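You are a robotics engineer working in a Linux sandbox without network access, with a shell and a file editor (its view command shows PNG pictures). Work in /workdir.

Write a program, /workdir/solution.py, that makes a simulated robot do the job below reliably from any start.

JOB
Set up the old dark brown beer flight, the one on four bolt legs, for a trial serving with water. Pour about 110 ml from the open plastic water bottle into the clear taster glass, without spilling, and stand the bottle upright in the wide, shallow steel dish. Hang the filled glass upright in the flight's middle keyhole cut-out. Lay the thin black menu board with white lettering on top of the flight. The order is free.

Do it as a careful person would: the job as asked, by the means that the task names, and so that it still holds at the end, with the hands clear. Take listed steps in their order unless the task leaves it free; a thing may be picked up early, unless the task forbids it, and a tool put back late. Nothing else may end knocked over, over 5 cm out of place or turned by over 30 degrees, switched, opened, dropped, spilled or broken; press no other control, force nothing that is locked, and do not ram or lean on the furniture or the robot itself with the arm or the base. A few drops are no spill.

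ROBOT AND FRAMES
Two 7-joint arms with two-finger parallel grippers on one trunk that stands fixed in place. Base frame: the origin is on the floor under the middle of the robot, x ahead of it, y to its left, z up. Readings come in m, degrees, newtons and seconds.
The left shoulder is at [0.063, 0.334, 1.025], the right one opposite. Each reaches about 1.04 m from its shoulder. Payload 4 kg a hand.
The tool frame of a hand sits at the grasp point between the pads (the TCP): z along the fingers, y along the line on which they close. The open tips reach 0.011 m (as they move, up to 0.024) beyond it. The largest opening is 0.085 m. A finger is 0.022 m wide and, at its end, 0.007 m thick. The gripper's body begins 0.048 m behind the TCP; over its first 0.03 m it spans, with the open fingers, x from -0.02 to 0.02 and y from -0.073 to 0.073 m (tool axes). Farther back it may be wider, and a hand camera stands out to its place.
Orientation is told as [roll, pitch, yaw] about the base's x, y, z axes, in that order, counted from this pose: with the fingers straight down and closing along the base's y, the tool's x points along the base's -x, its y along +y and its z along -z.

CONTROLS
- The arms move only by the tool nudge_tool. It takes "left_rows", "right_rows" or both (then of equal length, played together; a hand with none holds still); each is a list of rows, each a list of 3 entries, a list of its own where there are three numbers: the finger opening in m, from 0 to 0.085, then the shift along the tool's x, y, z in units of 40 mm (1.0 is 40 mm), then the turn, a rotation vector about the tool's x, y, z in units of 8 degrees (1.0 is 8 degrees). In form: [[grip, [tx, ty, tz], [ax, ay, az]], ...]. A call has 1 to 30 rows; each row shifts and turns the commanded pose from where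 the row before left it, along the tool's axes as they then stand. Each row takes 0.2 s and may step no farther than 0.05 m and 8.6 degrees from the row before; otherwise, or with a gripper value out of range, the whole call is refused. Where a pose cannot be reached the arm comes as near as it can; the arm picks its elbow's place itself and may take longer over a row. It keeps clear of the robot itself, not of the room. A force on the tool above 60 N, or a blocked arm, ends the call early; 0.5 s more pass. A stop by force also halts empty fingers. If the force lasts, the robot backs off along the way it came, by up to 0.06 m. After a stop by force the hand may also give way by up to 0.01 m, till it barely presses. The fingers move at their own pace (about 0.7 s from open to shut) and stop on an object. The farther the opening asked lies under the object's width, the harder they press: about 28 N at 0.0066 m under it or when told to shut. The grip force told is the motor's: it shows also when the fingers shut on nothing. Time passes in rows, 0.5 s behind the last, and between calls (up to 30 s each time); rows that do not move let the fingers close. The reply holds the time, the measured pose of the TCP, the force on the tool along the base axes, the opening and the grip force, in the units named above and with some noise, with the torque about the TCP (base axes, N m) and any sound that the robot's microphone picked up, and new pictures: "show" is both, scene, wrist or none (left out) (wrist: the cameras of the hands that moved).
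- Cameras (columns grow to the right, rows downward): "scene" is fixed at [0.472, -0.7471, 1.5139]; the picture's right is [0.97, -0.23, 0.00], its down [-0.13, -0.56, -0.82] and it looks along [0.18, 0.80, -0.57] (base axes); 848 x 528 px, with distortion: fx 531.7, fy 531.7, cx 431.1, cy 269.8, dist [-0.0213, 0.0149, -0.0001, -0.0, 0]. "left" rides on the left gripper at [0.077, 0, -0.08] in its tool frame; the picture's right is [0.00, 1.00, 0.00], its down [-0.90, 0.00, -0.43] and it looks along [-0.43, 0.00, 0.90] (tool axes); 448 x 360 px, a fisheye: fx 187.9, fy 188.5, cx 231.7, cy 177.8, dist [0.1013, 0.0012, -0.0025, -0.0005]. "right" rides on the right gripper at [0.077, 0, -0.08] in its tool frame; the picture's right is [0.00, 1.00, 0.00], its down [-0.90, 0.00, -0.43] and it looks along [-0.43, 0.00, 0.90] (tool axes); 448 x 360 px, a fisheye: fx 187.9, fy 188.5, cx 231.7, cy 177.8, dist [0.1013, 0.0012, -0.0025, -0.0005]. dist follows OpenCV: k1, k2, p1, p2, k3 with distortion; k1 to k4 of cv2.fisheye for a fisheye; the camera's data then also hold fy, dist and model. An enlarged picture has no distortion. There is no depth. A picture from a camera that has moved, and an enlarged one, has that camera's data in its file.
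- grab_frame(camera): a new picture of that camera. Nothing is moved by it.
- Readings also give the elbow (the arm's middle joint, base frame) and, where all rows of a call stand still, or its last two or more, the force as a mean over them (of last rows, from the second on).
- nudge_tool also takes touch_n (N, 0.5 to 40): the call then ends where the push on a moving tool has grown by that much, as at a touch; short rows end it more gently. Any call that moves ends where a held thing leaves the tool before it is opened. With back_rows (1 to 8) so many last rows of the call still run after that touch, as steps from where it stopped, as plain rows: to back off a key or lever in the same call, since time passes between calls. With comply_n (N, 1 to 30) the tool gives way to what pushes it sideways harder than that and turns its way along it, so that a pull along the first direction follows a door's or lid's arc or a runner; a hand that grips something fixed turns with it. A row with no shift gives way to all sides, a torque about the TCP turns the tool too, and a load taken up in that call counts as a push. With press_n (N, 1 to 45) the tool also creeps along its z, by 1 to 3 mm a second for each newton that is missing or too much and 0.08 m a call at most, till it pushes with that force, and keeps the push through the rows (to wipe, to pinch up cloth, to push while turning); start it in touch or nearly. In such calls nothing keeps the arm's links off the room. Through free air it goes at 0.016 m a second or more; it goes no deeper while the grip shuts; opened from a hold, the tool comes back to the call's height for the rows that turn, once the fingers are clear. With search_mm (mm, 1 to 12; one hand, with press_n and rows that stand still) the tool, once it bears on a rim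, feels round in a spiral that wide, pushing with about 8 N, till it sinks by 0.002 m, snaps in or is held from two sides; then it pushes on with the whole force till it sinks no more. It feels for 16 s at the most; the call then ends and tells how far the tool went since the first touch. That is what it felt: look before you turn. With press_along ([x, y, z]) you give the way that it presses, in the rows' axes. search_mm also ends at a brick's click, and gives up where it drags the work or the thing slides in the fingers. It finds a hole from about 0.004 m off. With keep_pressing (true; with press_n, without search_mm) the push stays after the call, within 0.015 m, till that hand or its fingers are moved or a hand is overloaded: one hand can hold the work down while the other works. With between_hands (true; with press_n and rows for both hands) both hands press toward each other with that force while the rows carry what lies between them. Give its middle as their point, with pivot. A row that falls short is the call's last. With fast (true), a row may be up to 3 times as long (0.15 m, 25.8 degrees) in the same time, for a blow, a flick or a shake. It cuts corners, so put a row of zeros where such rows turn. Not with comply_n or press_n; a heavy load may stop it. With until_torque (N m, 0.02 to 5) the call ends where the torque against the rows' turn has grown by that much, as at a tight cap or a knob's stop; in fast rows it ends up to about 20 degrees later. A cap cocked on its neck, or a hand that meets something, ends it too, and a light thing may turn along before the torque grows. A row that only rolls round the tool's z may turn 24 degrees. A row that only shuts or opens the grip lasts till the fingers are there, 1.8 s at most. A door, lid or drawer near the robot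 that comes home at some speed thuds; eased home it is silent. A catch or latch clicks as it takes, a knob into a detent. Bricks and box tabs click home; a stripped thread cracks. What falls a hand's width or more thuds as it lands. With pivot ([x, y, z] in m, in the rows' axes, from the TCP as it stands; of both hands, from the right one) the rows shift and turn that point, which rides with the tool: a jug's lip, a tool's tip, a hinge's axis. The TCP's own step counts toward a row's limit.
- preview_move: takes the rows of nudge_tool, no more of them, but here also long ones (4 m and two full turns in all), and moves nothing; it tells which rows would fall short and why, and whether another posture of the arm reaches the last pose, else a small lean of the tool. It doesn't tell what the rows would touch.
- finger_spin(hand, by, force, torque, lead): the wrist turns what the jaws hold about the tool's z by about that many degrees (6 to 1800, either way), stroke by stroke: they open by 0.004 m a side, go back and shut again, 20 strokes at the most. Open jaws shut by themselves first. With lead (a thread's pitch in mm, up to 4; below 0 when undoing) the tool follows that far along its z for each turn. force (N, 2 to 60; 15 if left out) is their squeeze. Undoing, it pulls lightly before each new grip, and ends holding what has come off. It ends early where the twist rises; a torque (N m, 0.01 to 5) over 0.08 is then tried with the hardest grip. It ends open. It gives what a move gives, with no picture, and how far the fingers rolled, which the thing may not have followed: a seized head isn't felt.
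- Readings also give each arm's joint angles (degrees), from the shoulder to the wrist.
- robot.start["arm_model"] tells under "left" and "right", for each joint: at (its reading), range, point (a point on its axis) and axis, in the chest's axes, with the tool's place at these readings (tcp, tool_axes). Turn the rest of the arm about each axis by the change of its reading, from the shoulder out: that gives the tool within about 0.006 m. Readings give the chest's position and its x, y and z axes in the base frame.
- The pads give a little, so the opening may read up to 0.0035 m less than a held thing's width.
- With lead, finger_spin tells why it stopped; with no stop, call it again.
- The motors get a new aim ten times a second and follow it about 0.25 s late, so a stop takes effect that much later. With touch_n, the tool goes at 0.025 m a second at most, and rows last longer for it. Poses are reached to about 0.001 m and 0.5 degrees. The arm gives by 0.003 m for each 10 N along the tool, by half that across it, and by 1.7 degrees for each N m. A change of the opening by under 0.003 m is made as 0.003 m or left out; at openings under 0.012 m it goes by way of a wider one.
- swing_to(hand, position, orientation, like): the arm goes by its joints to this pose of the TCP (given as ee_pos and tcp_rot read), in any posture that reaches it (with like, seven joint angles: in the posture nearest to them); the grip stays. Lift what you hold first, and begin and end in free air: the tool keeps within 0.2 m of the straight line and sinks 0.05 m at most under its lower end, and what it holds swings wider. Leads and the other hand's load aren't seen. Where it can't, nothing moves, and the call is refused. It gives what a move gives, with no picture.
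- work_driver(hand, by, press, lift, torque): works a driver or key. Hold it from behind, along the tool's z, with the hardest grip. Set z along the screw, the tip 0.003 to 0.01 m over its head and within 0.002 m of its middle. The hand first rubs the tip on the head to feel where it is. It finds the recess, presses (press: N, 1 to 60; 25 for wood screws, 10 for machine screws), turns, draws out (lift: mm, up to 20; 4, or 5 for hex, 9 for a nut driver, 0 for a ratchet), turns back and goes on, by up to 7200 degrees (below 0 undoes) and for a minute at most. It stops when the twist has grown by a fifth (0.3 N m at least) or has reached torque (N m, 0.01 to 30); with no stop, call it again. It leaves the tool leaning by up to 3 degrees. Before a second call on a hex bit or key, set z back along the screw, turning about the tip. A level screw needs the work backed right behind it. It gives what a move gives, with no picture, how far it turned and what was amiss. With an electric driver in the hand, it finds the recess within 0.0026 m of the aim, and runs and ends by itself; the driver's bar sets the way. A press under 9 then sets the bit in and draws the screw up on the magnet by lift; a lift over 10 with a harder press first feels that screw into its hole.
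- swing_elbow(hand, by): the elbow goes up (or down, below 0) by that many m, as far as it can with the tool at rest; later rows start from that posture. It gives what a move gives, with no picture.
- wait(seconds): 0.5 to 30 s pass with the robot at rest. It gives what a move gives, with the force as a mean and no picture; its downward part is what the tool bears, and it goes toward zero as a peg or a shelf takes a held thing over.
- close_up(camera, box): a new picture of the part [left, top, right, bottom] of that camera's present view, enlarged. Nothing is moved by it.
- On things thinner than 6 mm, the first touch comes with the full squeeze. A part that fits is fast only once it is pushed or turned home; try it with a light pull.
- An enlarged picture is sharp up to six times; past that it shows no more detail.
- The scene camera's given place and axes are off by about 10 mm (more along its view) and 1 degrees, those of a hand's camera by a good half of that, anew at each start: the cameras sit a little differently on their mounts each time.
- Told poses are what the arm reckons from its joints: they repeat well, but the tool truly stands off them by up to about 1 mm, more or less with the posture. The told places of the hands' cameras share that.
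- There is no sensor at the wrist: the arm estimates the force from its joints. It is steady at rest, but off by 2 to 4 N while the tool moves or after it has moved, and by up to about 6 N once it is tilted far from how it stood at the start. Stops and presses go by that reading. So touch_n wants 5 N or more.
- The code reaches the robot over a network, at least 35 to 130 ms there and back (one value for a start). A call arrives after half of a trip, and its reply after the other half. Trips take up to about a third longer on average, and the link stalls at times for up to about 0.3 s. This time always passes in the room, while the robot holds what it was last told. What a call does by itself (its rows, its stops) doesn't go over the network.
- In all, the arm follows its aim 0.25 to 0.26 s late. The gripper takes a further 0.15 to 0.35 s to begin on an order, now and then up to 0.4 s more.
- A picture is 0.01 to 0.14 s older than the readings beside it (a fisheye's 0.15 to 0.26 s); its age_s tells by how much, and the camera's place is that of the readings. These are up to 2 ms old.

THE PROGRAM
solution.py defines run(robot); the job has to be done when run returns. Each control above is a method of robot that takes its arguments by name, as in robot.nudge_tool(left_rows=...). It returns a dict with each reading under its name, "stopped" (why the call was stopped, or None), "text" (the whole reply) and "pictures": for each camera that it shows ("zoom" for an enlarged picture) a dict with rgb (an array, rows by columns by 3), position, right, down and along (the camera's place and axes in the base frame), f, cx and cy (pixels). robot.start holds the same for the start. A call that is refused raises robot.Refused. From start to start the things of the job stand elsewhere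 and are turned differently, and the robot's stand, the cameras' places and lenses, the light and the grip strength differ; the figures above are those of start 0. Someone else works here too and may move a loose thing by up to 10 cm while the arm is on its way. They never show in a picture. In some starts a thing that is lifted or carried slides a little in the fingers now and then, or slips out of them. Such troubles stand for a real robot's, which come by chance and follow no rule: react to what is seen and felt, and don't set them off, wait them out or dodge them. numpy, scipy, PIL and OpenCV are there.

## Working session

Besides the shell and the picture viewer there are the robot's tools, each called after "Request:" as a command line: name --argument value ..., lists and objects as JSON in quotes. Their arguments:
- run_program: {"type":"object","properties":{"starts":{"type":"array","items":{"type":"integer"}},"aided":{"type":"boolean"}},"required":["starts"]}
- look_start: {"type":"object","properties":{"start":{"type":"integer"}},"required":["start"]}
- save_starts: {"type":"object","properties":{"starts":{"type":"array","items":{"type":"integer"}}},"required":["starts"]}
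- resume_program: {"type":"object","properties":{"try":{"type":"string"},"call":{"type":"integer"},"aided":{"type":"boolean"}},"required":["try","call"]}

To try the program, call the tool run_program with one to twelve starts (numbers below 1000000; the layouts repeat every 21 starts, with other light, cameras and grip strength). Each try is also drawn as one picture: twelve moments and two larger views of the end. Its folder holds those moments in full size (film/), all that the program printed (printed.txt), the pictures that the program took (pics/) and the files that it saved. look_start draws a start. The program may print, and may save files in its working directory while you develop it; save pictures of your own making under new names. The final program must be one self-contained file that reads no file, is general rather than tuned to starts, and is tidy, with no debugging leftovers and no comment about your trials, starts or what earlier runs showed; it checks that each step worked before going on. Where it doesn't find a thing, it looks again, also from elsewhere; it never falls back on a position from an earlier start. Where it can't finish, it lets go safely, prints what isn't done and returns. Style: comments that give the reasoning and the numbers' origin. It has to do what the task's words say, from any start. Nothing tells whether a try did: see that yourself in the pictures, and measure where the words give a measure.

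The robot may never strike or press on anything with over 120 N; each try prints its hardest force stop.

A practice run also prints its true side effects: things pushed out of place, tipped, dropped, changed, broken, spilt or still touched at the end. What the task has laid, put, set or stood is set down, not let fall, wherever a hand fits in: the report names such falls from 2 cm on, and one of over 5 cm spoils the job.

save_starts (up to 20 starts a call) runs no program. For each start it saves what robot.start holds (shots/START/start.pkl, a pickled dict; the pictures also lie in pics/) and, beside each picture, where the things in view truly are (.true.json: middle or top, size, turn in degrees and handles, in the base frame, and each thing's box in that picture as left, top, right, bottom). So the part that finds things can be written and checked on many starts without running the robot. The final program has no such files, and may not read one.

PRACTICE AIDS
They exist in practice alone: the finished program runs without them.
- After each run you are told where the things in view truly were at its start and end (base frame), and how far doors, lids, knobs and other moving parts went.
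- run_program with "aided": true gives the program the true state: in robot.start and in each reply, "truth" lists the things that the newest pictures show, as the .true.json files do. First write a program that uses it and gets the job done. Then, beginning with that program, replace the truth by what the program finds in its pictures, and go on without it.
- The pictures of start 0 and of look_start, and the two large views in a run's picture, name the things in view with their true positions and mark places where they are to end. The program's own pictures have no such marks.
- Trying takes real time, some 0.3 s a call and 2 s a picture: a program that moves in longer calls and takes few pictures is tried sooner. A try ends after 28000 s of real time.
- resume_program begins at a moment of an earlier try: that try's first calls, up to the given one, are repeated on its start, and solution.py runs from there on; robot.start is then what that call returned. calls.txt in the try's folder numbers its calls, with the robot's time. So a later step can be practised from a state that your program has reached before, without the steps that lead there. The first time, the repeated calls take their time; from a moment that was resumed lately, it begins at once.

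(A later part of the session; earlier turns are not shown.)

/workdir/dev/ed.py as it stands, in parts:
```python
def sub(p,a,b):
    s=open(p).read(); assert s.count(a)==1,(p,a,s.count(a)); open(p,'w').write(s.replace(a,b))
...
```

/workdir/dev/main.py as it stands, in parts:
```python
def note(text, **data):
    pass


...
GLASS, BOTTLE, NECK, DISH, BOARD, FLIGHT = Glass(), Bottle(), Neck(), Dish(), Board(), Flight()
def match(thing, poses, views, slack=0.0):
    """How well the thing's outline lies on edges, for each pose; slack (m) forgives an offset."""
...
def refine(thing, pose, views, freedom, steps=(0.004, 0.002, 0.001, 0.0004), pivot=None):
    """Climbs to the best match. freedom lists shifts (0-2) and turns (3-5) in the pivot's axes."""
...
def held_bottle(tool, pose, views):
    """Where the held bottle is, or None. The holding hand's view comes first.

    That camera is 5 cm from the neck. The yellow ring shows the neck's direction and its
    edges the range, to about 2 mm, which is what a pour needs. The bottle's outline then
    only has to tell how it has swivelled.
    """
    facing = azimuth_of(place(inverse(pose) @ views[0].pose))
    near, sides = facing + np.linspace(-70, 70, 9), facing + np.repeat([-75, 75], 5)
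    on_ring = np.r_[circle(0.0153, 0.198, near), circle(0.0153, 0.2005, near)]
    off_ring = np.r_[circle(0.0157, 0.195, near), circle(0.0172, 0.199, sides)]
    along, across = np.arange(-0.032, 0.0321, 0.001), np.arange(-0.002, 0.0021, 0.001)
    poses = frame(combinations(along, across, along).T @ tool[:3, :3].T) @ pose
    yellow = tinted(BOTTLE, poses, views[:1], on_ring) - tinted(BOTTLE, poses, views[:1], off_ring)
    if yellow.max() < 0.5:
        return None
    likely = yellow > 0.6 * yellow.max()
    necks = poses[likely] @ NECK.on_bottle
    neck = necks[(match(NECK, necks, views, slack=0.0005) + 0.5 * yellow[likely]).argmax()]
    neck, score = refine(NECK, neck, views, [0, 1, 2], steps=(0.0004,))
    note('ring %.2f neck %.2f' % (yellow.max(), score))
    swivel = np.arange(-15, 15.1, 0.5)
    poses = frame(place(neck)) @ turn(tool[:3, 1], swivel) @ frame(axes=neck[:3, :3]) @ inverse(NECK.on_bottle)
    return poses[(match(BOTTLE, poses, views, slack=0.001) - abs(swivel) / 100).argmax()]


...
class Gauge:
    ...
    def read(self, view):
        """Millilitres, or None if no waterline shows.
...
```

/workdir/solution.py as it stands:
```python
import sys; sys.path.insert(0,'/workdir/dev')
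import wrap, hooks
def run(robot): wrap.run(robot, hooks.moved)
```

```bash
cd /workdir; sed -n 1,340p src/p4_job.py
```

```text
# --------------------------------------------------------------------------
# The water in the glass
# --------------------------------------------------------------------------

class Gauge:
    """Reads the water's height on the glass's inner wall against a picture from before the pour."""

    HEIGHTS = np.arange(0.008, 0.1, 0.0004)

    def __init__(self, pose, view):
        self.pose, self.match = pose, match(GLASS, pose[None], [view])[0]
        facing = azimuth_of(place(view.pose) - place(pose))
        around = facing + np.r_[-60:61:2, 120:241:2]  # the near wall, then the far one
        radius = np.interp(self.HEIGHTS, *np.transpose(GLASS.bore))
        self.wall = place(pose) + circle(radius[:, None], self.HEIGHTS[:, None], around)
        self.before = self.unrolled(view)

    def unrolled(self, view):
        return view.sample(view.log, view.project(self.wall)).mean(2)

    @staticmethod
    def volume(height):
        """Millilitres in the bore, a cut-off cone, up to a height."""
        floor, a = GLASS.bore[0]
        b = np.interp(height, *np.transpose(GLASS.bore))
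        return 1e6 * np.pi / 3 * max(height - floor, 0) * (a * a + a * b + b * b)

    def read(self, view):
        """Millilitres, or None if no waterline shows.

        The surface looks darker than the water under it, so the unrolled wall has a level
        step at its height. The median along the wall drops the stream, splashes and glints.
        """
        if match(GLASS, self.pose[None], [view])[0] < 0.5 * self.match:
            raise Trouble("the glass has moved")
        steps = gaussian_filter(self.unrolled(view) - self.before, (2, 1), order=(1, 0))
        near, far = (np.median(half, 1) for half in np.split(steps, 2, 1))
        line = -near + 0.5 * abs(far)
        note('gauge %.1f near %.4f far %.4f' % (self.volume(self.HEIGHTS[line.argmax()]), -near[line.argmax()], far[line.argmax()]), thing=GLASS, pose=None, views=[view])
        return self.volume(self.HEIGHTS[line.argmax()]) if line.max() > 0.008 else None


# --------------------------------------------------------------------------
# The job
# --------------------------------------------------------------------------

PORTION = 110      # ml
HOVER = 0.31       # m over the bench: a swing may sink 0.05, and the bottle stands 0.213 tall
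BENCH_FRONT = 0.4  # m: the bench begins at or before this x
OFFCUT = 0.02      # m: the height of the wood that the menu board lies on
DISH_FLOOR = 0.015
MOVED = 0.13       # m: someone may move a thing by 0.1
WORKPLACE = (0.32, -0.48), (0.97, 0.42)  # the corners of the bench's part that the hands can reach
MAST = block(frame(-0.05 * X), (0, 0), 0, 2, 0.06)  # it stands on the trunk, between the shoulders
SEAT = frame((FLIGHT.keyhole_x, 0, 0.049))  # the glass in the flight's frame, its taper bearing in the keyhole
THINGS = FLIGHT, DISH, BOTTLE, BOARD, GLASS  # in the order of finding: the glass is the faintest
LET_GO = {GLASS: OPEN, BOTTLE: OPEN, BOARD: 0.062}  # the opening that frees each thing
LEAST_MATCH = {GLASS: 0.4, BOTTLE: 0.4, DISH: 0.5, BOARD: 0.8, FLIGHT: 0.35}

# The left hand's poses for the first look (position, azimuth, pitch); the right one's are mirrored.
SURVEY = [((0.45, 0.22, 1.22), 20, 72), ((0.65, 0.13, 1.2), -10, 70),
          ((0.53, 0.14, 1.2), -50, 48), ((0.47, 0.14, 1.19), -5, 48)]
PARKED = (0.42, 0.34, 1.22), 0, 65

# The furniture around the flight, in its frame: (x from, to), (y from, to), (foot, top).
FURNITURE = [((-0.135, 0.22), (0.275, 0.42), (0.25, 0.36)),   # work light
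             ((-0.09, 0.09), (-0.67, -0.335), (0, 0.125)),    # oak flight
             ((0.155, 0.45), (-0.3, 0.23), (0, 0.17)),        # toolbox
             ((0.065, 0.1), (-0.33, 0.25), (0, 0.04)),        # rail
             ((0.2, 0.5), (0.3, 0.4), (0, 0.8))]              # side panel

# Tilt of the bottle and height of its lip over the glass's rim. The lip comes down as fast
# as the bottle's foot swings clear of the glass and the bench. By the bottle's shape, water
# up to its shoulder starts to run at 73 degrees, and every degree more gives about 20 ml.
POUR_PATH = [(0, 0.26), (20, 0.245), (45, 0.17), (60, 0.09), (70, 0.045), (77, 0.025), (95, 0.025)]
READY = 70


class Job:
    def __init__(self, robot):
        self.readings = dict(robot.start)
        self.mounts = np.zeros((2, 6))
        self.left = Arm(robot, "left", self.readings, self.mounts[0])
        self.right = Arm(robot, "right", self.readings, self.mounts[1])
        self.bench = None
        self.at = {}        # where each thing was last seen standing
        self.lost = set()   # things that have to be searched for
        self.furniture, self.offcut = [], []
        self.water = 0.0
        self.retries = 0    # of the present step

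    def other(self, arm):
        return self.right if arm is self.left else self.left

    def choose(self, cost, what):
        """The number of the cheapest candidate. Retries shuffle the near ties, so as to try other ways."""
        note('%s: %d of %d, cost %.1f' % (what, np.isfinite(cost).sum(), len(cost), cost.min()))
        if not np.isfinite(cost.min()):
            raise Trouble(f"there is no clear way to {what}")
        return int((cost + self.retries * np.random.default_rng(self.retries).random(len(cost))).argmin())

    def thing_blocks(self, without=()):
        blocks = []
        for thing, pose in self.at.items():
            if thing in without or thing in (self.left.thing, self.right.thing):
                continue
            if thing is BOTTLE:  # its body, and its neck
                blocks += [block(pose, (0, 0), 0, 0.16, 0.032), block(pose, (0, 0), 0, thing.height, 0.023)]
            elif isinstance(thing, Round):
                blocks.append(block(pose, (0, 0), 0, thing.height, thing.half[0]))
            else:
                blocks.append(block(pose, thing.half, 0, thing.height))
        return blocks

    def room(self, without=()):
        """All that stands in the room."""
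        bench = block(frame(self.bench * Z), (0.4, 1), -0.5, 0, middle=(0.7, 0))
        offcut = [] if BOARD in without else self.offcut
        return np.array([bench, MAST] + self.furniture + offcut + self.thing_blocks(without))

    def blocks(self, arm, without=()):
        """All that the arm has to keep clear of."""
        return np.r_[self.room(without), self.other(arm).blocks()]

    def hovering(self, tools):
        return raised(tools, np.maximum(self.bench + HOVER - place(tools)[..., 2], 0))

    # ---- finding things

    def levels(self, thing):
        """The heights at which a thing's foot can rest."""
        higher = {BOARD: (OFFCUT, FLIGHT.height), BOTTLE: (DISH_FLOOR,), GLASS: (place(SEAT)[2],)}
        return self.bench + np.array([0, *higher.get(thing, ())])

    def is_over(self, pose, support, spot, reach):
        return support in self.at and np.linalg.norm((place(pose) - place(self.at[support] @ spot))[:2]) < reach

    def plausible(self, thing, pose):
        """The bottle stands higher only in the dish, and the glass only in its keyhole."""
        higher = place(pose)[2] > self.bench + 0.008
        if thing is BOTTLE:
            return higher == self.is_over(pose, DISH, frame(), DISH.half[0])
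        if thing is GLASS and higher:
            return self.is_over(pose, FLIGHT, SEAT, 0.015)
        if thing is GLASS:  # keyholes, the bottle and the dish are round too, but it cannot stand inside them
            centre = np.r_[place(pose) + 0.03 * Z, 0.01]
            return clearance(centre[None, None], self.room(without=(GLASS, BOARD))).min() > 0
        return True

    def best_fit(self, thing, views, reach=None):
        """The thing's likeliest pose and its score: anywhere, or within reach of its last place."""
        by_colour = thing in (BOTTLE, BOARD, FLIGHT)
        if thing is FLIGHT and reach:
            # Its colour tells it from the oak flight, but from the side a sheen hides that. And as
            # its keyholes repeat, the places one keyhole to the left and right always have to compete.
            by_colour, reach = False, MOVED
        area = WORKPLACE if reach is None else place(self.at[thing])[:2] + [[-reach], [reach]]
        found = [entry for level in self.levels(thing)
                 for entry in search(thing, views, *area, level, lambda pose: self.plausible(thing, pose), by_colour)]
        middle = frame((*np.mean(area, 0), self.bench))
        pose, score = max(found, key=lambda entry: entry[1], default=(middle, 0))
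        note('detect %s at %.3f: %.2f / %.2f' % (thing.name, place(pose)[2], score, max([0] + [s for p, s in found if gap(p, pose)[0] > 0.006])), thing=thing, pose=pose, views=views)
        return pose, score

    def record(self, thing, pose):
        """Notes a sure sighting."""
        self.at[thing] = pose
        self.lost.discard(thing)
        if thing is BOARD and abs(place(pose)[2] - self.bench - OFFCUT) < 0.005:
            self.offcut = [block(pose, (0.02, 0.1), -OFFCUT, 0)]
        if thing is FLIGHT and not self.furniture:
            self.furniture = [block(pose, (np.ptp(x) / 2, np.ptp(y) / 2), *z, middle=(np.mean(x), np.mean(y)))
                              for x, y, z in FURNITURE]

    def survey(self):
        """Both hands look over the bench from above everything on it; on a retry from farther back."""
        arms = self.left, self.right
        views = [arm.look((100, 80, 364, 300)) for arm in arms]
        for number, ((x, y, z), azimuth, pitch) in enumerate(SURVEY):
            for arm in arms:
                goal = aimed((x - 0.015 * (self.retries % 5), arm.sign * y, z), arm.sign * azimuth, pitch)
                if number == 0:  # elbow up and camera ahead, which leaves the wrist room to roll
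                    arm.swing(goal, (10, 0, 0, 80, 10, 85, -45))
                else:
                    arm.go(goal)
            views += [arm.look((100, 20, 364, 240)) for arm in arms]
        self.bench = calibrate(views, self.mounts)
        note('bench %.4f' % self.bench, mounts=self.mounts)
        self.lost = set(THINGS)
        for thing in THINGS:
            self.at[thing], score = self.best_fit(thing, views)
            if score > LEAST_MATCH[thing]:
                self.record(thing, self.at[thing])

    def lookouts(self, thing):
        """Tool poses high over the bench from which the camera has the thing in view, and their costs."""
        middle = place(self.at[thing])[:2]
        azimuth, pitch, back = combinations(range(-120, 121, 20), (30, 45, 60), (0.1, 0.18, 0.26))
        tools = aimed(np.r_[middle, self.bench + HOVER] - circle(back, 0, azimuth), azimuth, pitch)
        sight = apply(inverse(tools @ self.left.camera), np.array([[*middle, self.bench + thing.height]]))[:, 0]
        # The fingers fill the picture's lower part, so the thing is best 10 degrees above its middle.
        above = np.degrees(np.arctan2(-sight[:, 1], sight[:, 2]))
        return tools, ((above - 10) / 12) ** 2 + 3 * back

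    def sight_lines(self, tools, thing, points):
        """Thin spheres from each tool's camera to the thing's points: eight before each, three from it on."""
        eyes = place(tools @ self.left.camera)[:, None, None]
        lines = eyes + np.linspace(0.2, 1.2, 11)[:, None] * (apply(self.at[thing], points)[:, None] - eyes)
        return np.concatenate([lines, np.full(lines.shape[:3] + (1,), 0.008)], 3)

    def find(self, thing):
        """Looks for a lost thing around its last place, with a free hand.

        In one view chance edges can pass for a clear thing, so it takes three from different sides.
        """
        arm = self.left if self.left.thing is None else self.right
        self.park(self.other(arm))
        self.withdraw(arm)
        tools, cost = self.lookouts(thing)
        blocks = self.blocks(arm)
        lines = self.sight_lines(tools, thing, circle(0.07, thing.height / 2, np.arange(0, 360, 45)))
        cost += 6 * (clearance(lines[:, :, :8], self.blocks(arm, without=(thing,))).min(2) < 0).mean(1)
        near, wide = [], []
        for _ in range(5):
            joints, swing = arm.rate_swing(tools, blocks)
            best = self.choose(cost + swing, f"look for the {thing.name}")
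            arm.swing(tools[best], joints[best])
            near.append(arm.look(arm.box_around(thing, self.at[thing], MOVED)))
            wide.append(arm.look())
            cost += 6 * (gap(tools @ arm.camera, tools[best] @ arm.camera)[0] < 0.17)
            if len(near) >= 3:
                pose, score = self.best_fit(thing, near, MOVED)
                if score > LEAST_MATCH[thing]:
                    self.record(thing, pose)
                    return
        self.at[thing] = self.best_fit(thing, wide)[0]  # only a guess, around which the next search begins
        raise Trouble(f"the {thing.name} does not show from any side")

    def look_again(self, thing, arm):
        """Takes a close look at a thing. If it is no longer where it was, the step starts over."""
        before = self.at[thing]
        pose, score = self.best_fit(thing, [arm.look(arm.box_around(thing, before, 0.025))], 0.025)
        if isinstance(thing, Round):
            pose = frame(place(pose), before[:3, :3])
        elif gap(before, pose)[1] > 90:  # the board looks the same after half a turn
            pose = pose @ turn(Z, 180)
        distance, angle = gap(before, pose)
        if score < LEAST_MATCH[thing] or distance > 0.01 or angle > 6:
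            self.lost.add(thing)
            raise Trouble(f"the {thing.name} is no longer where it was")
        self.record(thing, pose)

    # ---- taking and putting

    def withdraw(self, arm):
        """Takes a hand up to where it can swing: back along its fingers, then up and, if far out, inward."""
        if place(arm.aim)[2] > self.bench + HOVER - 0.005:
            return
        back, inward = combinations((0, 0.04, 0.08, 0.12) if arm.thing is None else (0,), (0, 0.07, 0.14))
        away = backed(arm.aim, back)
        up = self.hovering(away)
        up[:, :3, 3] -= circle(inward, 0, azimuth_of(place(arm.aim) - arm.points[0]))
        cost = arm.rate_route([(up, arm.body(), self.blocks(arm))], 10 * (back + inward), away)[0]
        # With something close all round, the way the hand came is the safest.
        best = cost.argmin() if np.isfinite(cost.min()) else np.lexsort((inward, -back))[0]
        arm.go(away[best], up[best])

    def park(self, arm):
        """Puts an empty hand out of the other one's way, with a step aside first if the swing needs it."""
        position, azimuth, pitch = PARKED
        goal = aimed(np.multiply(position, (1, arm.sign, 1)), azimuth, pitch)
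        if arm.thing is not None or gap(arm.aim, goal)[0] < 0.01:
            return
        self.withdraw(arm)
        shifts = combinations((0, -0.1, 0.1), arm.sign * np.array([0, 0.1, 0.2]), (0, 0.08)).T
        asides, blocks = frame(shifts) @ arm.aim, self.blocks(arm)
        cost, ((_, postures),) = arm.rate_route([(asides, arm.body(), blocks)], 10 * np.linalg.norm(shifts, axis=1))
        joints, swing = arm.rate_swing(np.broadcast_to(goal, asides.shape), blocks, postures[-1])
        best = self.choose(cost + swing, "park the hand")
        if best:
            arm.go(asides[best])
        arm.swing(goal, joints[best])

    def take(self, arm, thing, grips, cost, stops, opening, width):
        """Picks a thing up by the best of the grips (tool poses in its frame).

        The hand stops at the given distances to look again, and the fingers have to end
        about the given width apart.
        """
        self.park(self.other(arm))
        self.withdraw(arm)
        tools, hand = self.at[thing] @ grips, hand_spheres(opening)
        near = backed(tools, stops[0])
        hover = self.hovering(near)
        everything, others = self.blocks(arm), self.blocks(arm, without=(thing,))
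        joints, swing = arm.rate_swing(hover, everything)
        legs = [(near, hand, everything), (backed(tools, 0.005), hand, others), (raised(tools, 0.1), hand, others)]
        best = self.choose(arm.rate_route(legs, cost + swing, hover, joints)[0], f"take the {thing.name}")
        note('grip az %.0f pitch %.0f joints %s' % (azimuth_of(tools[best][:3, 2]), lean_of(tools[best]) - 90, joints[best].round()))
        arm.swing(hover[best], joints[best])
        arm.opening = opening
        for back in stops:
            arm.go(backed(self.at[thing] @ grips[best], back))
            self.look_again(thing, arm)
        arm.go(self.at[thing] @ grips[best], pace=(0.015, 4))
        arm.set_opening(width - 0.015)  # from 0.0066 m under the width on, the grip is the hardest
        note('width %.4f force %.1f' % (arm.width, self.readings[arm.side + '_grasp_force']))
        if abs(arm.width - width) > 0.006:
            arm.set_opening(opening)
            self.lost.add(thing)
            raise Trouble(f"the fingers did not close on the {thing.name}")
        arm.thing, arm.grip, arm.slipped = thing, grips[best], False
        arm.go(raised(arm.aim, 0.03), pace=(0.008, 4))
        self.check_grip(arm)

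    def check_grip(self, arm, watcher=None):
        """Makes sure that the thing is still held; with both cameras, also measures how it has slid."""
        thing, pose = arm.thing, arm.pose @ inverse(arm.grip)
        if not arm.holding:
            raise Trouble(f"the {thing.name} has slipped out of the fingers")
        if watcher is None or thing is BOARD:  # the board has 5 mm of pad under it, so it holds or it drops
            return
        views = [hand.look(hand.box_around(thing, pose, 0.012)) for hand in (arm, watcher)]
        seen = (held_bottle if thing is BOTTLE else held_glass)(arm.pose, pose, views)
        note('in hand %s %s width %.4f' % (thing.name, 'NOT SEEN' if seen is None else 'shift %s turn %.1f' % ((place(inverse(inverse(seen) @ arm.pose) @ arm.grip) * 1000).round(1), gap(pose, seen)[1]), arm.width), thing=thing, pose=seen, views=views, tool=arm.pose, grip=arm.grip)
        if seen is not None:
            ends = np.outer((0, thing.height), Z)
            slide = np.linalg.norm(place(inverse(seen) @ arm.pose) - place(arm.grip))
            if np.linalg.norm(apply(seen, ends) - apply(pose, ends), axis=1).max() > 0.002:  # the fit's own error
                arm.grip = inverse(seen) @ arm.pose
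            if slide > 0.008:  # the hand's way has to be planned anew
                raise Trouble(f"the {thing.name} has slid by {slide:.3f} m in the fingers")

    def post_watcher(self, arm, cost, tracks, busy, spots, spot_cost, target, points):
        """Picks one of the arm's routes, and sends the free hand to watch a target from the best spot.

        The spot has to be clear of the whole route, and see the target's points while the
        arm is on the legs that busy names. Gives the route's number.
```

```bash
cd /workdir; sed -n 340,670p src/p4_job.py
```

```text
        arm is on the legs that busy names. Gives the route's number.
        """
        watcher = self.other(arm)
        self.withdraw(watcher)
        hover, blocks = self.hovering(spots), self.blocks(watcher)
        joints, swing = watcher.rate_swing(hover, blocks)
        self.choose(swing, f"watch the {target.name}")
        spot_cost, ((_, postures),) = watcher.rate_route([(spots, watcher.body(), blocks)], spot_cost + swing, hover, joints)
        watchers = np.concatenate([carried(spots, watcher.body()), watcher.link_spheres(postures[-1])], 1)
        lines = self.sight_lines(spots, target, points)
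        hidden = clearance(lines[:, :, :8], self.room(without=(target,))).min(2) < 0
        totals = np.full((len(cost), len(spots)), np.inf)
        for route in np.argsort(cost)[:min(10, np.isfinite(cost).sum())]:
            swept = [arm.blocks(ways[::-2, route], postures[::-2, route]) for ways, postures in tracks]
            working = [arm.blocks(ways[-1:, route], postures[-1:, route]) for ways, postures in tracks[busy]]
            covered = hidden | (clearance(lines, np.concatenate(working)).min(2) < 0)
            room = clearance(watchers, np.concatenate(swept)) - 0.01
            totals[route] = cost[route] + spot_cost + crowding(room) + 12 * covered.mean(1)
        route, spot = np.unravel_index(self.choose(totals.ravel(), f"watch the {target.name}"), totals.shape)
        note('route cost %.1f; watch az %.0f pitch %.0f at %s cost %.1f' % (cost[route], azimuth_of(spots[spot][:3, 2]), lean_of(spots[spot]) - 90, place(spots[spot]).round(2), spot_cost[spot]))
        watcher.swing(hover[spot], joints[spot])
        watcher.go(spots[spot])
        self.look_again(target, watcher)
        return route

    def carry(self, arm, spots, cost, over, leave):
        """Brings the held thing to a height over the best of the spots (poses of the thing).

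        Gives that spot's number, and the tracks from there down and away again.
        """
        self.park(self.other(arm))
        spot, level, swerve = combinations(range(len(spots)), (0.07, 0.145, 0.25), (0, -0.12, 0.12))
        spot = spot.astype(int)
        goals, heights = spots[spot] @ arm.grip, place(spots[spot])[:, 2] - self.bench
        height = place(arm.aim @ inverse(arm.grip))[2] - self.bench
        start = raised(arm.aim, np.maximum(level - height, 0))
        end = raised(goals, np.maximum(level - heights, over))
        middle = blend(start, end, [0.5])[0]
        middle[:, :3, 3] += circle(swerve, 0, azimuth_of(place(end) - place(start)) + 90)
        body, blocks = arm.body(), self.blocks(arm)
        # The thing may begin inside the dish or a keyhole, so on the way up only the hand is checked.
        legs = [(start, hand_spheres(arm.width), blocks)] + [(way, body, blocks) for way in (middle, end, raised(goals, over))]
        legs += [(raised(way, 0.008), hand_spheres(LET_GO[arm.thing]), blocks) for way in (goals, backed(goals, leave))]
        cost, tracks = arm.rate_route(legs, cost[spot] + 12 * level + 15 * abs(swerve))
        best = self.choose(cost, f"put the {arm.thing.name} down")
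        note('put spot %d level %.2f swerve %.2f az %.0f lean %.0f' % (spot[best], level[best], swerve[best], azimuth_of(goals[best][:3, 2]), lean_of(spots[spot[best]])))
        arm.go(start[best], *([middle[best]] if swerve[best] else []), end[best], raised(goals[best], over))
        return spot[best], [(ways[:, [best]], postures[:, [best]]) for ways, postures in tracks[3:]]

    def lower(self, arm, spot, sink, leave):
        """Lowers the thing till it touches or has gone sink past the spot, opens, and backs away."""
        goal, height = spot @ arm.grip, 0.016
        arm.go(raised(goal, height), pace=(0.008, 3))
        for _ in range(2):  # the force reading drifts by 4 N, so an early touch has to come twice
            # At 1.5 mm a row the stop, which acts 0.25 s late, lets the push grow by 6 N more at most.
            heights = np.linspace(height, -sink, 2 + int((height + sink) / 0.0015))[1:]
            arm.follow(raised(goal, heights), touch_n=7)
            height = place(arm.aim)[2] - place(goal)[2]
            note('down: aim %.4f real %.4f force %s' % (height, place(arm.pose)[2] - place(goal)[2], self.readings[arm.side + '_contact_force']))
            if height < 0.005:
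                break
        self.check_grip(arm)
        self.release(arm)
        arm.go(backed(arm.aim, leave), pace=(0.015, 4))

    def release(self, arm):
        """Opens the hand, and takes what it held to stand right under it till a look tells better."""
        thing, pose = arm.thing, arm.pose @ inverse(arm.grip)
        x, y, z = place(pose)
        level = max((level for level in self.levels(thing) if level < z + 0.01), default=self.bench)
        self.at[thing] = frame((x, y, level)) @ turn(Z, azimuth_of(pose[:3, 0]))
        arm.thing = arm.grip = None
        arm.set_opening(LET_GO[thing])

    def put(self, arm, support, spots, cost, over, sink, leave):
        """Sets the held thing down at the best of the spots (its poses in the support's frame).

        The holding hand's camera is half blind, so the other hand looks at the support and
        the thing before it goes down.
        """
        thing, watcher = arm.thing, self.other(arm)
        best, tracks = self.carry(arm, self.at[support] @ spots, cost, over, leave)
        edge = circle(1, 0, np.arange(0, 360, 45)) * [*support.half, 0] + support.height * Z
        self.post_watcher(arm, np.zeros(1), tracks, slice(1), *self.lookouts(support), support, edge)
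        self.check_grip(arm, watcher)
        spot = self.at[support] @ spots[best]
        arm.go(*raised(spot @ arm.grip, [over, 0.016]), pace=(0.008, 3))
        self.check_grip(arm, watcher)
        self.lower(arm, spot, sink, leave)
        self.look_again(thing, arm)
        self.park(watcher)

    def put_aside(self, arm):
        """Sets a thing that could not be placed down again where it was taken, or near there."""
        x, y, twist = combinations((0, -0.08, -0.16), (0, 0.08, -0.08), (0, 30, -30))
        spots = frame(np.c_[x, y, 0 * x]) @ self.at[arm.thing] @ turn(Z, twist)
        spots[np.hypot(x, y) > 0, 2, 3] = self.bench
        cost = np.where(place(spots)[:, 0] > BENCH_FRONT + 0.06, 30 * np.hypot(x, y) + abs(twist) / 30, np.inf)
        best, _ = self.carry(arm, spots, cost, over=0.03, leave=0.06)
        self.lower(arm, spots[best], sink=0.005, leave=0.06)

    # ---- the menu board

    def board_is_laid(self):
        """It lies level on the flight and leaves the middle keyhole free."""
        x, y, z = apply(inverse(self.at[FLIGHT]) @ self.at[BOARD], BOARD.rim[:, 0]).T
        clear = np.hypot(x - FLIGHT.keyhole_x, y).min() > FLIGHT.keyhole_radius + 0.003
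        return clear and abs(z - FLIGHT.height).max() < 0.008 and x.max() < 0.09 and abs(y).max() < 0.15

    def lay_board(self):
        """Pinches the board by its long edges and lays it on the strip behind the keyholes."""
        arm, width = self.left, 2 * BOARD.half[0]
        if arm.thing is None:
            if self.board_is_laid():
                return
            # The hand leans along the board, which keeps its camera over it and its wrist low.
            side, lean, offset = combinations((1, -1), (0, 12, 25), (0, 0.03))
            under = np.clip(place(self.at[BOARD])[2] - self.bench - 0.001, -0.0003, 0.005)
            reach = fingertip(width) * np.cos(np.radians(lean)) + 0.011 * np.sin(np.radians(lean))
            grips = aimed(np.c_[0 * side, side * offset, reach - under], -90 * side, 90 - lean)
            cost = abs(lean - 25) / 10 + (offset == 0) if under > 0.004 else lean + (offset > 0)
            self.take(arm, BOARD, grips, cost, stops=(0.12, 0.05), opening=width + 0.024, width=width)
        # To reach far, the hand has to tip forward. Then the near finger comes down on the
        # flight first, and the board settles from there: by 0.02 m at 30 degrees.
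        half_turn, tip = combinations((0, 180), range(0, 33, 4))
        spots = frame(0.034 * X) @ turn(Y, -tip) @ turn(Z, half_turn)
        fingers = carried(spots @ arm.grip, hand_spheres(width))
        lowest = np.minimum((fingers[..., 2] - fingers[..., 3]).min(1), apply(spots, BOARD.rim[:, 0])[..., 2].min(1))
        spots = raised(spots, FLIGHT.height + 0.001 - lowest)
        self.put(arm, FLIGHT, spots, tip / 3, over=0.025, sink=0, leave=0.04)
        if not self.board_is_laid():
            raise Trouble("the menu board does not lie where it should")

    # ---- the bottle

    def take_bottle(self):
        # The pads lie just under the shoulder, high enough to pass over the flights beside it.
        azimuth, pitch, height = combinations(range(-45, 91, 7), (20, 30), (0.105, 0.122))
        grips = frame(axes=self.at[BOTTLE][:3, :3].T) @ aimed(np.outer(height, Z), azimuth, pitch)
        cost = (pitch - 20) / 5 + (height - 0.105) * 40 + (azimuth / 60) ** 2
        self.take(self.right, BOTTLE, grips, cost, stops=(0.16, 0.1, 0.06), opening=OPEN, width=0.062)

    def pouring(self, tilt, heading, hand):
        """The tool's pose with the bottle tilted toward a heading; hand is the fingers' azimuth from it.

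        The lip stays 8 mm short of the glass's middle, as the stream curves forward.
        """
        grip = self.right.grip
        lip = frame((-0.008, 0, GLASS.height + np.interp(tilt, *np.transpose(POUR_PATH))))
        bottle = lip @ turn(Y, tilt) @ frame((-0.011, 0, -BOTTLE.height))
        spin = turn(Z, hand - azimuth_of(np.cross(Z, grip[:3, 1])))
        return frame(place(self.at[GLASS])) @ turn(Z, heading) @ bottle @ spin @ grip

    def pour(self):
        """The right hand pours into the glass where it stands, and the left one watches the level."""
        arm, watcher = self.right, self.left
        if self.water > PORTION - 8:
            return
        if arm.thing is not None and place(arm.grip)[2] > 0.138:  # it has slid till the pads are on its shoulder
            self.put_aside(arm)
        if arm.thing is None:
            self.take_bottle()
        # The bottle tips mostly by a roll of the wrist, so the pads bear its weight by their shape.
        heading, hand = combinations(range(-180, 180, 15), (-85, -70, -55, 55, 70, 85))
        route = [self.pouring(tilt, heading, hand) for tilt, _ in POUR_PATH]
        lifted = raised(arm.aim, place(route[0][0])[2] - place(arm.aim)[2])
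        body, room = arm.body(), self.room()
        cost, tracks = arm.rate_route([(way, body, room) for way in [lifted] + route], 2.0 * (abs(hand) < 60))
        self.choose(cost, "pour")
        # From 0.2 m away and 30 degrees above, the whole waterline shows under the rim.
        azimuth, back, height = combinations(range(-150, 91, 15), (0.15, 0.19), (0.1, 0.14))
        spots = aimed(place(self.at[GLASS]) + circle(-back, height, azimuth), azimuth, 20)
        wall = circle(0.018, np.array([[0.03], [0.07]]), np.arange(0, 360, 90)).reshape(-1, 3)
        best = self.post_watcher(arm, cost, tracks, slice(-3, None), spots, 20 * (height + back - 0.25), GLASS, wall)
        way = heading[best], hand[best]
        note('pour heading %.0f hand %.0f' % way)
        arm.go(lifted, self.pouring(0, *way))
        try:
            for start, end in ((0, 45), (45, READY), (READY, READY)):
                self.check_grip(arm, watcher)
                self.look_again(GLASS, watcher)
                self.tip(way, start, end)
            self.dose(way)
        finally:
            if arm.holding:
                self.tip(way, lean_of(arm.aim @ inverse(arm.grip)), 0)

    def tip(self, way, start, end):
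        """Tilts the bottle along the pouring path, easing in and out at 3 degrees a row at most."""
        shares = np.linspace(0, 1, 2 + int(abs(end - start) / 2))[1:]
        self.right.go(self.pouring(start, *way))
        self.right.trace([self.pouring(tilt, *way) for tilt in start + (end - start) * shares ** 2 * (3 - 2 * shares)])

    def dose(self, way):
        """Tilts on in small steps while the left hand's camera reads the level."""
        arm, watcher = self.right, self.left
        box = watcher.box_around(GLASS, self.at[GLASS], 0.004)
        gauge = Gauge(self.at[GLASS], watcher.look(box))
        tilt, already = READY, self.water

        def measure():
            volume = gauge.read(watcher.look(box))
            self.water = self.water if volume is None else volume
            note('t %.2f tilt %.2f real %.2f water %.1f' % (self.readings['t'], tilt, lean_of(arm.pose @ inverse(arm.grip)), self.water))
            return self.readings["t"], self.water

        for _ in range(4):  # the pour, and top-ups if it falls short
            record = [measure()]
            try:
                while True:
                    record.append(measure())
                    # The water sloshes by about 3 ml, so a line is laid through the last readings.
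                    times, volumes = np.transpose(record[-4:])
                    flow, water = np.polyfit(times - times[-1], volumes, 1) if len(times) > 2 else (0, volumes[-1])
                    # From a picture to the end of the stream 0.5 s pass, and the next picture is 0.8 s away.
                    if water + (0.5 + 0.4) * flow > PORTION:
                        break
                    # At 89 degrees the bottle holds about 150 ml; if none has come by then, more tilt won't do.
                    if tilt >= (89 if self.water < 2 else POUR_PATH[-1][0]):
                        raise Trouble("no more water arrives in the glass")
                    # The stream is let thin out toward the end: at 4 ml/s a late stop adds little.
                    wanted = np.clip((PORTION - water) / 4, 4, 12)
                    tilt += 1.0 if self.water < already + 2 else 0.5 if flow < 0.8 * wanted else 0
                    arm.trace([self.pouring(tilt, *way)])
                    self.check_grip(arm)
            finally:  # whatever ends the pour, the stream is cut at once
                arm.trace([self.pouring(tilt - back, *way) for back in (4, 7)])
            arm.call("wait", seconds=2)
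            measure()
            if self.water > PORTION - 5:
                return
            tilt -= 1
            self.tip(way, tilt - 6, tilt)

    def bottle_is_in_dish(self):
        return self.is_over(self.at[BOTTLE], DISH, frame(), 0.035)

    def stand_bottle(self):
        arm = self.right
        if arm.thing is None:
            if self.bottle_is_in_dish():
                return
            self.take_bottle()
        azimuth = np.arange(-45, 136, 10)
        spots = frame(DISH_FLOOR * Z) @ turn(Z, azimuth - azimuth_of(arm.grip[:3, 2]))
        cost = abs(azimuth - azimuth_of(arm.aim[:3, 2])) / 90
        self.put(arm, DISH, spots, cost, over=0.065, sink=0.005, leave=0.08)
        if not self.bottle_is_in_dish():
            raise Trouble("the bottle does not stand in the dish")

    # ---- the glass

    def glass_is_hung(self):
        return np.linalg.norm(place(self.at[GLASS]) - place(self.at[FLIGHT] @ SEAT)) < 0.008

    def hang_glass(self):
        """Holds the glass just under its rim and lowers it into the keyhole from above."""
        arm, sunk = self.left, FLIGHT.height - place(SEAT)[2]
        if arm.thing is None:
            if self.glass_is_hung():
                return
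            azimuth, pitch = combinations(range(-120, 76, 10), (25, 35, 45))
            # As low as it can be with the fingertips 7 mm over the plank when the glass hangs.
            below = 0.011 * np.cos(np.radians(pitch)) + fingertip(0.064) * np.sin(np.radians(pitch))
            grips = frame(axes=self.at[GLASS][:3, :3].T) @ aimed(np.outer(sunk + 0.007 + below, Z), azimuth, pitch)
            cost = abs(pitch - 30) / 10 + ((azimuth + 20) / 70) ** 2
            self.take(arm, GLASS, grips, cost, stops=(0.12, 0.06), opening=OPEN, width=0.063)
        azimuth = np.arange(-80, 41, 10)
        spots = SEAT @ turn(Z, azimuth - azimuth_of(arm.grip[:3, 2]))
        cost = abs(azimuth - azimuth_of(arm.aim[:3, 2])) / 90
        self.put(arm, FLIGHT, spots, cost, over=sunk + 0.03, sink=0.002, leave=0.08)
        if not self.glass_is_hung():
            raise Trouble("the glass does not hang in the middle keyhole")

    # ---- the whole

    def recover(self):
        """After a trouble: notices what has slipped out, and looks for what is lost."""
        for arm in (self.left, self.right):
            if arm.thing is not None and not arm.holding:
                self.lost.add(arm.thing)
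                self.release(arm)
        if self.retries in (4, 8) and self.bench is not None:  # start afresh, with a new look and a new grip
            self.free_hands()
            for arm in (self.left, self.right):
                self.park(arm)
            self.survey()
        for thing in THINGS:
            if thing in self.lost:
                self.find(thing)

    def attempt(self, what, *parts):
        """Each step begins from what is held and seen, so after a trouble it can simply be run again."""
        for self.retries in range(12):
            try:
                for part in parts:
                    part()
                return True
            except Trouble as trouble:
                print(f"Trouble while trying to {what}: {trouble}.")
        return False

    def free_hands(self):
        for arm in (self.left, self.right):
            if arm.holding:
                self.put_aside(arm)
            elif arm.thing is not None:
                self.release(arm)
        for arm in (self.left, self.right):
            self.withdraw(arm)

    def run(self):
        """The board goes first, while the flight is bare and no water can be spilt."""
        steps = {"look over the bench": self.survey, "lay the menu board on the flight": self.lay_board,
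                 "pour the water": self.pour, "stand the bottle in the dish": self.stand_bottle,
                 "hang the glass": self.hang_glass}
        undone = list(steps)
        while undone and self.attempt(undone[0], self.recover, steps[undone[0]]):
            undone.pop(0)
        if self.bench is not None and not self.attempt("free the hands", self.free_hands):
            undone.append("free the hands")
        print("Not done: " + "; ".join(undone) + "." if undone else f"Done, with {self.water:.0f} ml in the glass.")


def run(robot):
    Job(robot).run()
```

```bash
cd /workdir/dev; cat ds.py; echo ------; cat wrap.py; echo ------; cat hooks.py; echo ------; cat plan_test.py; echo -----; cat lg.sh; echo ----; cat ed.py; echo; cat ov.py
```

```text
import sys,glob,pickle,json,importlib.util,numpy as np,cv2,time
src=''.join(open(f).read() for f in sorted(glob.glob('/workdir/src/p*.py')))
open('/workdir/dev/main.py','w').write(src)
from main import *
np.set_printoptions(precision=4,suppress=True,linewidth=170)
NAMES={'water bottle':'bottle','taster glass':'glass','steel parts dish':'dish','menu board':'menu board','old beer flight':'flight'}
def truth_of(n):
    T={}
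    for f in glob.glob(f'/workdir/shots/{n}/pics/*.true.json'):
        for t in json.load(open(f))['things']:
            if t['name'] in NAMES: T[NAMES[t['name']]]=frame([*t['centre'][:2],0.88 if t['name']=='menu board' else 0.86])@turn(Z,t['yaw']+90 if t['name'] in('menu board','old beer flight') else 0)
    return T
def load(D):
    mounts=np.zeros((2,6)); V=[]
    for i,h in enumerate(('left','right')):
        for f in sorted(glob.glob(D+f'/sv_{h}*.pkl')): V.append(View(pickle.load(open(f,'rb')),mounts[i]))
    return V,mounts
def draw(view,items,s=2):
    im=cv2.resize(view.rgb[:,:,::-1],None,fx=s,fy=s,interpolation=cv2.INTER_CUBIC)
    for th,pose in items:
        o=th.outline(place(inverse(pose)@view.pose)[None])[0]
        for q in view.project(apply(pose,o.mean(1))):
            if abs(q).max()<3000: cv2.circle(im,tuple(int(x) for x in np.round((q+.5)*s*16-8)),16,(0,0,255),-1,cv2.LINE_AA,4)
    return im
DS=sorted(glob.glob('/workdir/runs/008_start*'))

------
# development wrapper: logs notes, saves views, compares with the truth
import sys,pickle,traceback,time
import numpy as np, cv2
import main
from main import *
NAMES={'water bottle':'bottle','taster glass':'glass','steel parts dish':'dish','menu board':'menu board','old beer flight':'flight'}
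def run(robot,hook=None):
    log=open('log.txt','w'); job=Job(robot); n=[0]; truth={}; calls=[0]
    np.set_printoptions(precision=4,suppress=True,linewidth=170)
    pickle.dump(robot.start,open('start.pkl','wb'))
    def note(text,**d):
        if d.get('views'):
            n[0]+=1; th=d['thing']
            pickle.dump(dict(text=text,thing=th.name,pose=d['pose'],tool=d.get('tool'),grip=d.get('grip'),truth=job.readings.get('truth'),at={k.name:v for k,v in job.at.items()},bench=job.bench,
               views=[dict(rgb=v.rgb,f=v.f,cx=v.centre[0],cy=v.centre[1],position=place(v.told),right=v.told[:3,0],down=v.told[:3,1],along=v.told[:3,2],mount=v.mount.copy()) for v in d['views']] if len(d['views'])<6 or th is FLIGHT else None),open('n%03d.pkl'%n[0],'wb'))
            text='[%d] '%n[0]+text
            if d['pose'] is not None and not text.split('] ')[1].startswith('t '):
                text+=' pos %s'%place(d['pose']).round(4)
                for t in job.readings.get('truth') or []:
                    if NAMES.get(t['name'])==th.name:
                        text+=' err %s tilt %s'%(((apply(d['pose'],np.array([[0,0,t['size'][2]/2 if th is not FLIGHT else .099]]))[0]-t['centre'])*1000).round(1),t['tilt'])
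        log.write('c%d %.1f %s\n'%(calls[0],job.readings['t'],text)); log.flush()
    main.note=note
    oc=Arm.call
    def call(self,control,**a):
        calls[0]+=1; r=oc(self,control,**a)
        if r.get('stopped'): note('STOPPED %s: %s'%(control,r['stopped']))
        if 'sound' in r.get('text','').lower() or 'heard' in r.get('text','').lower(): note('SOUND '+r['text'][-200:])
        return r
    Arm.call=call
    og=Job.check_grip
    def cg(self,arm,w=None):
        for t in job.readings.get('truth') or []:
            if NAMES.get(t['name'])==arm.thing.name and w is None: note('grip check width %.4f'%arm.width)
        return og(self,arm,w)
    Job.check_grip=cg
    import builtins
    def pr(*a): note(' '.join(map(str,a))); builtins.print(*a)
    main.print=pr
    if hook: hook(job)
    else: job.run()
    note('end cpu %.0f'%time.process_time())
------
# development only: emulates disturbances by spoiling what the program believes
import numpy as np, main
from main import *
def moved(job):
    rng=np.random.default_rng(int(abs(job.readings['right_joint angles'][0]*1000)))
    def shift(th):
        for _ in range(300):
            p=frame(circle(rng.uniform(.05,.1),0,rng.uniform(0,360)))@job.at[th]
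            if th in(BOARD,FLIGHT): p=p@turn(Z,rng.uniform(-15,15))
            if th is FLIGHT:
                if place(p)[0]<place(job.at[th])[0]+.005 and abs(place(p)[1]-place(job.at[th])[1])<.09: break
                continue
            bl=np.array(job.thing_blocks(without=(th,))+job.furniture)
            if clearance(carried(p,skin(th))[None],bl).min()>.02 and place(p)[0]-th.half[0]>.38: break
        main.note('HOOK believe %s at %s, really %s'%(th.name,place(p).round(3),place(job.at[th]).round(3))); job.at[th]=p
    done=set()
    def once(key,th):
        if key not in done: done.add(key); shift(th)
    ot,op,otb=job.take,job.put,job.take_bottle
    def take(arm,th,*a,**k): once(('t',th),th); return ot(arm,th,*a,**k)
    def put(arm,sup,*a,**k):
        if arm.thing is not BOARD: once(('p',sup),sup)
        return op(arm,sup,*a,**k)
    def tb(): otb(); once('pour',GLASS)
    job.take,job.put,job.take_bottle=take,put,tb
    job.run()
def aside(job):
    done=set(); op=job.put
    def put(arm,sup,*a,**k):
        th=arm.thing
        if th not in done:
            done.add(th); main.note('HOOK put aside '+th.name)
            if th is BOARD:
                job.at[BOARD]=frame((-.085,0,-OFFCUT))@job.at[BOARD]@turn(Z,10)
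            job.free_hands(); job.lost.add(th); raise Trouble('hook')
        return op(arm,sup,*a,**k)
    job.put=put
    job.run()
------
# dry run of the planner on a layout, with a fake robot that follows my own kinematics
from ds import *
import main
class Fake:
    class Refused(Exception): pass
    def __init__(s,n): s.start=pickle.load(open(f'/workdir/shots/{n}/start.pkl','rb'))
def dry(n,shift=None,verbose=True):
    job=Job(Fake(n)); T=truth_of(n)
    for m in range(n+21,40,21):
        for k,v in truth_of(m).items(): T.setdefault(k,v)
    out=[]; main.note=lambda t,**d: out.append(t)
    job.bench=.86
    for th in THINGS: job.at[th]=T[th.name]
    job.furniture=[block(job.at[FLIGHT],(np.ptp(x)/2,np.ptp(y)/2),*z,middle=(np.mean(x),np.mean(y))) for x,y,z in FURNITURE]
    if shift: shift(job)
    job.offcut=[block(job.at[BOARD],(0.02,0.1),-OFFCUT,0)]
    def setq(a,q):
        p=a.forward(q[None])[0][0]; job.readings[a.side+'_joint angles']=q; job.readings[a.side+'_ee_pos']=place(p)
        job.readings[a.side+'_tcp_rot']=Rotation.from_matrix(p[:3,:3]@FINGERS_DOWN).as_euler('xyz',degrees=True)
    for a in(job.left,job.right):
        def swing(goal,q,a=a):
            setq(a,a.solve(np.array(q,float)[None],goal[None],20)[0][0]); a.aim=goal
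        def follow(poses,a=a,**k):
            q=a.joints[None]
            for p in poses: q,m=a.solve(q,p[None],2)
            setq(a,q[0]); a.aim=poses[-1]
            if m[0]>.004: return 'short'
        def set_opening(o,a=a): a.opening=o; job.readings[a.side+'_grip_width']=o if o>.06 else o+.014
        a.swing,a.follow,a.set_opening=swing,follow,set_opening
        p,az,pi=SURVEY[-1]; swing(aimed(np.multiply(p,(1,a.sign,1)),a.sign*az,pi),(10,0,0,80,10,55,-45))
    job.look_again=lambda *a:None; job.check_grip=lambda *a:None
    def dose(way): job.tip(way,READY,88); job.water=110
    job.dose=dose
    t=time.time(); res='ok'
    try:
        for st in(job.lay_board,job.pour,job.stand_bottle,job.hang_glass): st()
        for a in(job.left,job.right): job.withdraw(a)
    except Trouble as e: res='FAIL %s'%e
    return res,out,time.time()-t,job
if __name__=='__main__':
    for n in map(int,sys.argv[2:]):
        res,out,t,job=dry(n)
        if sys.argv[1]=='v': print(n,res,'%.0fs'%t); print('\n'.join(out))
        else: print(n,res,'%.0fs'%t,' | '.join(o.split(': ')[1].replace(' of ','/').replace(', cost','') for o in out if ', cost' in o and 'park' not in o))
-----
#!/bin/bash
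# short log of a run
for d in "$@"; do echo "== $d"; grep -v -E "gauge|^c[0-9]+ [0-9.]+ t |watch the|park the|swing (left|right)|grip check|STOPPED nudge_tool: stopped in row [0-9]+ \((left|right) hand\): the force on the tool changed by as much" /workdir/runs/$d/log.txt | sed -E 's/ pos \[[^]]*\]//; s/joints \[.*//; s/ +/ /g' | cut -c1-170; grep -E "^c[0-9]+ [0-9.]+ t " /workdir/runs/$d/log.txt | awk '$10>0{printf "%s/%s ", $6+0,$10}'; echo; done
----
def sub(p,a,b):
    s=open(p).read(); assert s.count(a)==1,(p,a,s.count(a)); open(p,'w').write(s.replace(a,b))
def between(p,a,b,new):
    s=open(p).read(); i=s.index(a); j=s.index(b,i); open(p,'w').write(s[:i]+new+s[j:])
G,V,M,J=['/workdir/src/'+n for n in('p1_geometry.py','p2_vision.py','p3_motion.py','p4_job.py')]

# overlay: ov.py run cols [t] numbers...   (t: draw the true pose too)
from ds import *
BY={t.name:t for t in THINGS}
def loadn(D,n):
    d=pickle.load(open(f'{D}/n{n:03d}.pkl','rb')); d['V']=[View(v,v['mount']) for v in d['views'] or []]; d['th']=BY.get(d['thing']); d['true']=None
    for t in d['truth'] or []:
        if NAMES.get(t['name'])==d['thing'] and t['tilt']<2:
            d['true']=frame([*t['centre'][:2],t['foot_top_z'][0]-(0.089 if d['th'] is FLIGHT else 0)])@turn(Z,t['yaw']+90)
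    return d
if __name__=='__main__':
    D='../runs/'+sys.argv[1]; cols=int(sys.argv[2]); ims=[]; tr=sys.argv[3]=='t'
    for n in map(int,sys.argv[3+tr:]):
        d=loadn(D,n)
        for v in d['V']:
            p=d['true'] if tr and d['true'] is not None else d['pose']
            im=draw(v,[(d['th'],p)] if p is not None else [],s=2); s=min(1900//cols,896)/896; im=cv2.resize(im,None,fx=s,fy=s,interpolation=cv2.INTER_AREA)
            cv2.putText(im,str(n),(5,20),0,.7,(0,255,255),2); ims.append(im)
    while len(ims)%cols: ims.append(ims[0]*0)
    cv2.imwrite('../pics/a.png',np.vstack([np.hstack(ims[i:i+cols]) for i in range(0,len(ims),cols)]))
```

```bash
cd /workdir/dev; cat > ../src/head.txt <<'EOF'
"""Sets up the old beer flight for a trial serving with water.

The left hand lays the menu board on the flight. The right hand pours into the glass
where it stands, while the left hand's camera reads the level, and stands the bottle in
the dish. Then the left hand hangs the glass in the middle keyhole.

Things are found by fitting their outlines to the hand cameras' pictures, and every move
is chosen from many candidates with a model of the arms and of what stands on the bench.
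Lengths are in m, angles in degrees.
"""

EOF
cat > build.py <<'EOF'
# builds the self-contained solution.py (or another target) from src, without the development notes
import ast,glob,sys
src=''.join(open(f).read() for f in sorted(glob.glob('/workdir/src/p[1-4]*.py')))
drop=set()
for n in ast.walk(ast.parse(src)):
    if isinstance(n,ast.Expr) and isinstance(n.value,ast.Call) and getattr(n.value.func,'id','')=='note':
        drop|=set(range(n.lineno-1,n.end_lineno))
text=open('/workdir/src/head.txt').read()+''.join(l for i,l in enumerate(src.splitlines(True)) if i not in drop)
assert 'note(' not in text
compile(text,'solution.py','exec')
open(sys.argv[1] if len(sys.argv)>1 else '/workdir/solution.py','w').write(text)
print(len(text.splitlines()),'lines; longest',max(map(len,text.splitlines())))
EOF
cat > stub.sh <<'EOF'
#!/bin/bash
# stub.sh [hook]: development stub with logging
cd /workdir/dev; python3 -c "import ds"
printf "import sys; sys.path.insert(0,'/workdir/dev')\nimport wrap, hooks\ndef run(robot): wrap.run(robot, ${1:-None})\n" > /workdir/solution.py; cat /workdir/solution.py
EOF
chmod +x stub.sh
python3 - <<'EOF'
from ed import *
sub(V,"""    neck, score = refine(NECK, neck, views, [0, 1, 2], steps=(0.0004,))
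    note('ring %.2f neck %.2f' % (yellow.max(), score))
""","""    neck = refine(NECK, neck, views, [0, 1, 2], steps=(0.0004,))[0]
    note('ring %.2f neck %.2f' % (yellow.max(), match(NECK, neck[None], views)[0]))
""")
EOF
python3 build.py; python3 -m pyflakes ../solution.py 2>&1 | head; python3 plan_test.py q 0 1 5 13 15
```

```text
1451 lines; longest 127
python3.13: No module named pyflakes
0 ok 9s 9/12 0.7 | 14/162 12.3 | 37/117 0.1 | 35/117 2.2 | 24/80 2.7 | 15/144 1.1 | 22/68 0.6 | 84/9792 1.9 | 39/171 1.0 | 17/117 0.2 | 14/117 4.4 | 36/60 1.1 | 70/117 2.3 | 12/117 0.1 | 12/117 4.4
1 ok 10s 8/12 2.9 | 7/162 15.4 | 25/117 0.1 | 23/117 2.8 | 40/80 1.4 | 52/144 5.2 | 32/68 0.8 | 88/9792 6.0 | 91/171 1.8 | 16/117 0.2 | 13/117 4.4 | 43/60 1.4 | 82/117 2.0 | 8/117 0.1 | 8/117 4.3
5 ok 7s 9/12 0.7 | 20/162 12.3 | 37/117 0.1 | 35/117 2.2 | 36/80 1.7 | 14/144 0.9 | 24/68 0.7 | 79/9792 1.6 | 36/171 1.1 | 16/117 0.2 | 16/117 4.4 | 45/60 1.1 | 74/117 2.3 | 12/117 0.1 | 12/117 4.4
13 ok 6s 10/12 0.8 | 26/162 12.3 | 33/117 0.1 | 31/117 2.2 | 28/80 1.9 | 14/144 1.0 | 28/68 0.7 | 80/9792 1.7 | 62/171 1.1 | 27/117 0.1 | 24/117 4.1 | 43/60 1.2 | 77/117 2.2 | 11/117 0.1 | 11/117 4.4
15 ok 6s 12/12 2.2 | 26/162 12.3 | 30/117 0.1 | 23/117 2.9 | 44/80 1.0 | 15/144 0.8 | 22/68 0.7 | 103/9792 1.6 | 60/171 1.1 | 32/117 0.2 | 29/117 4.5 | 30/60 1.0 | 67/117 2.1 | 25/117 0.1 | 21/117 4.4
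```

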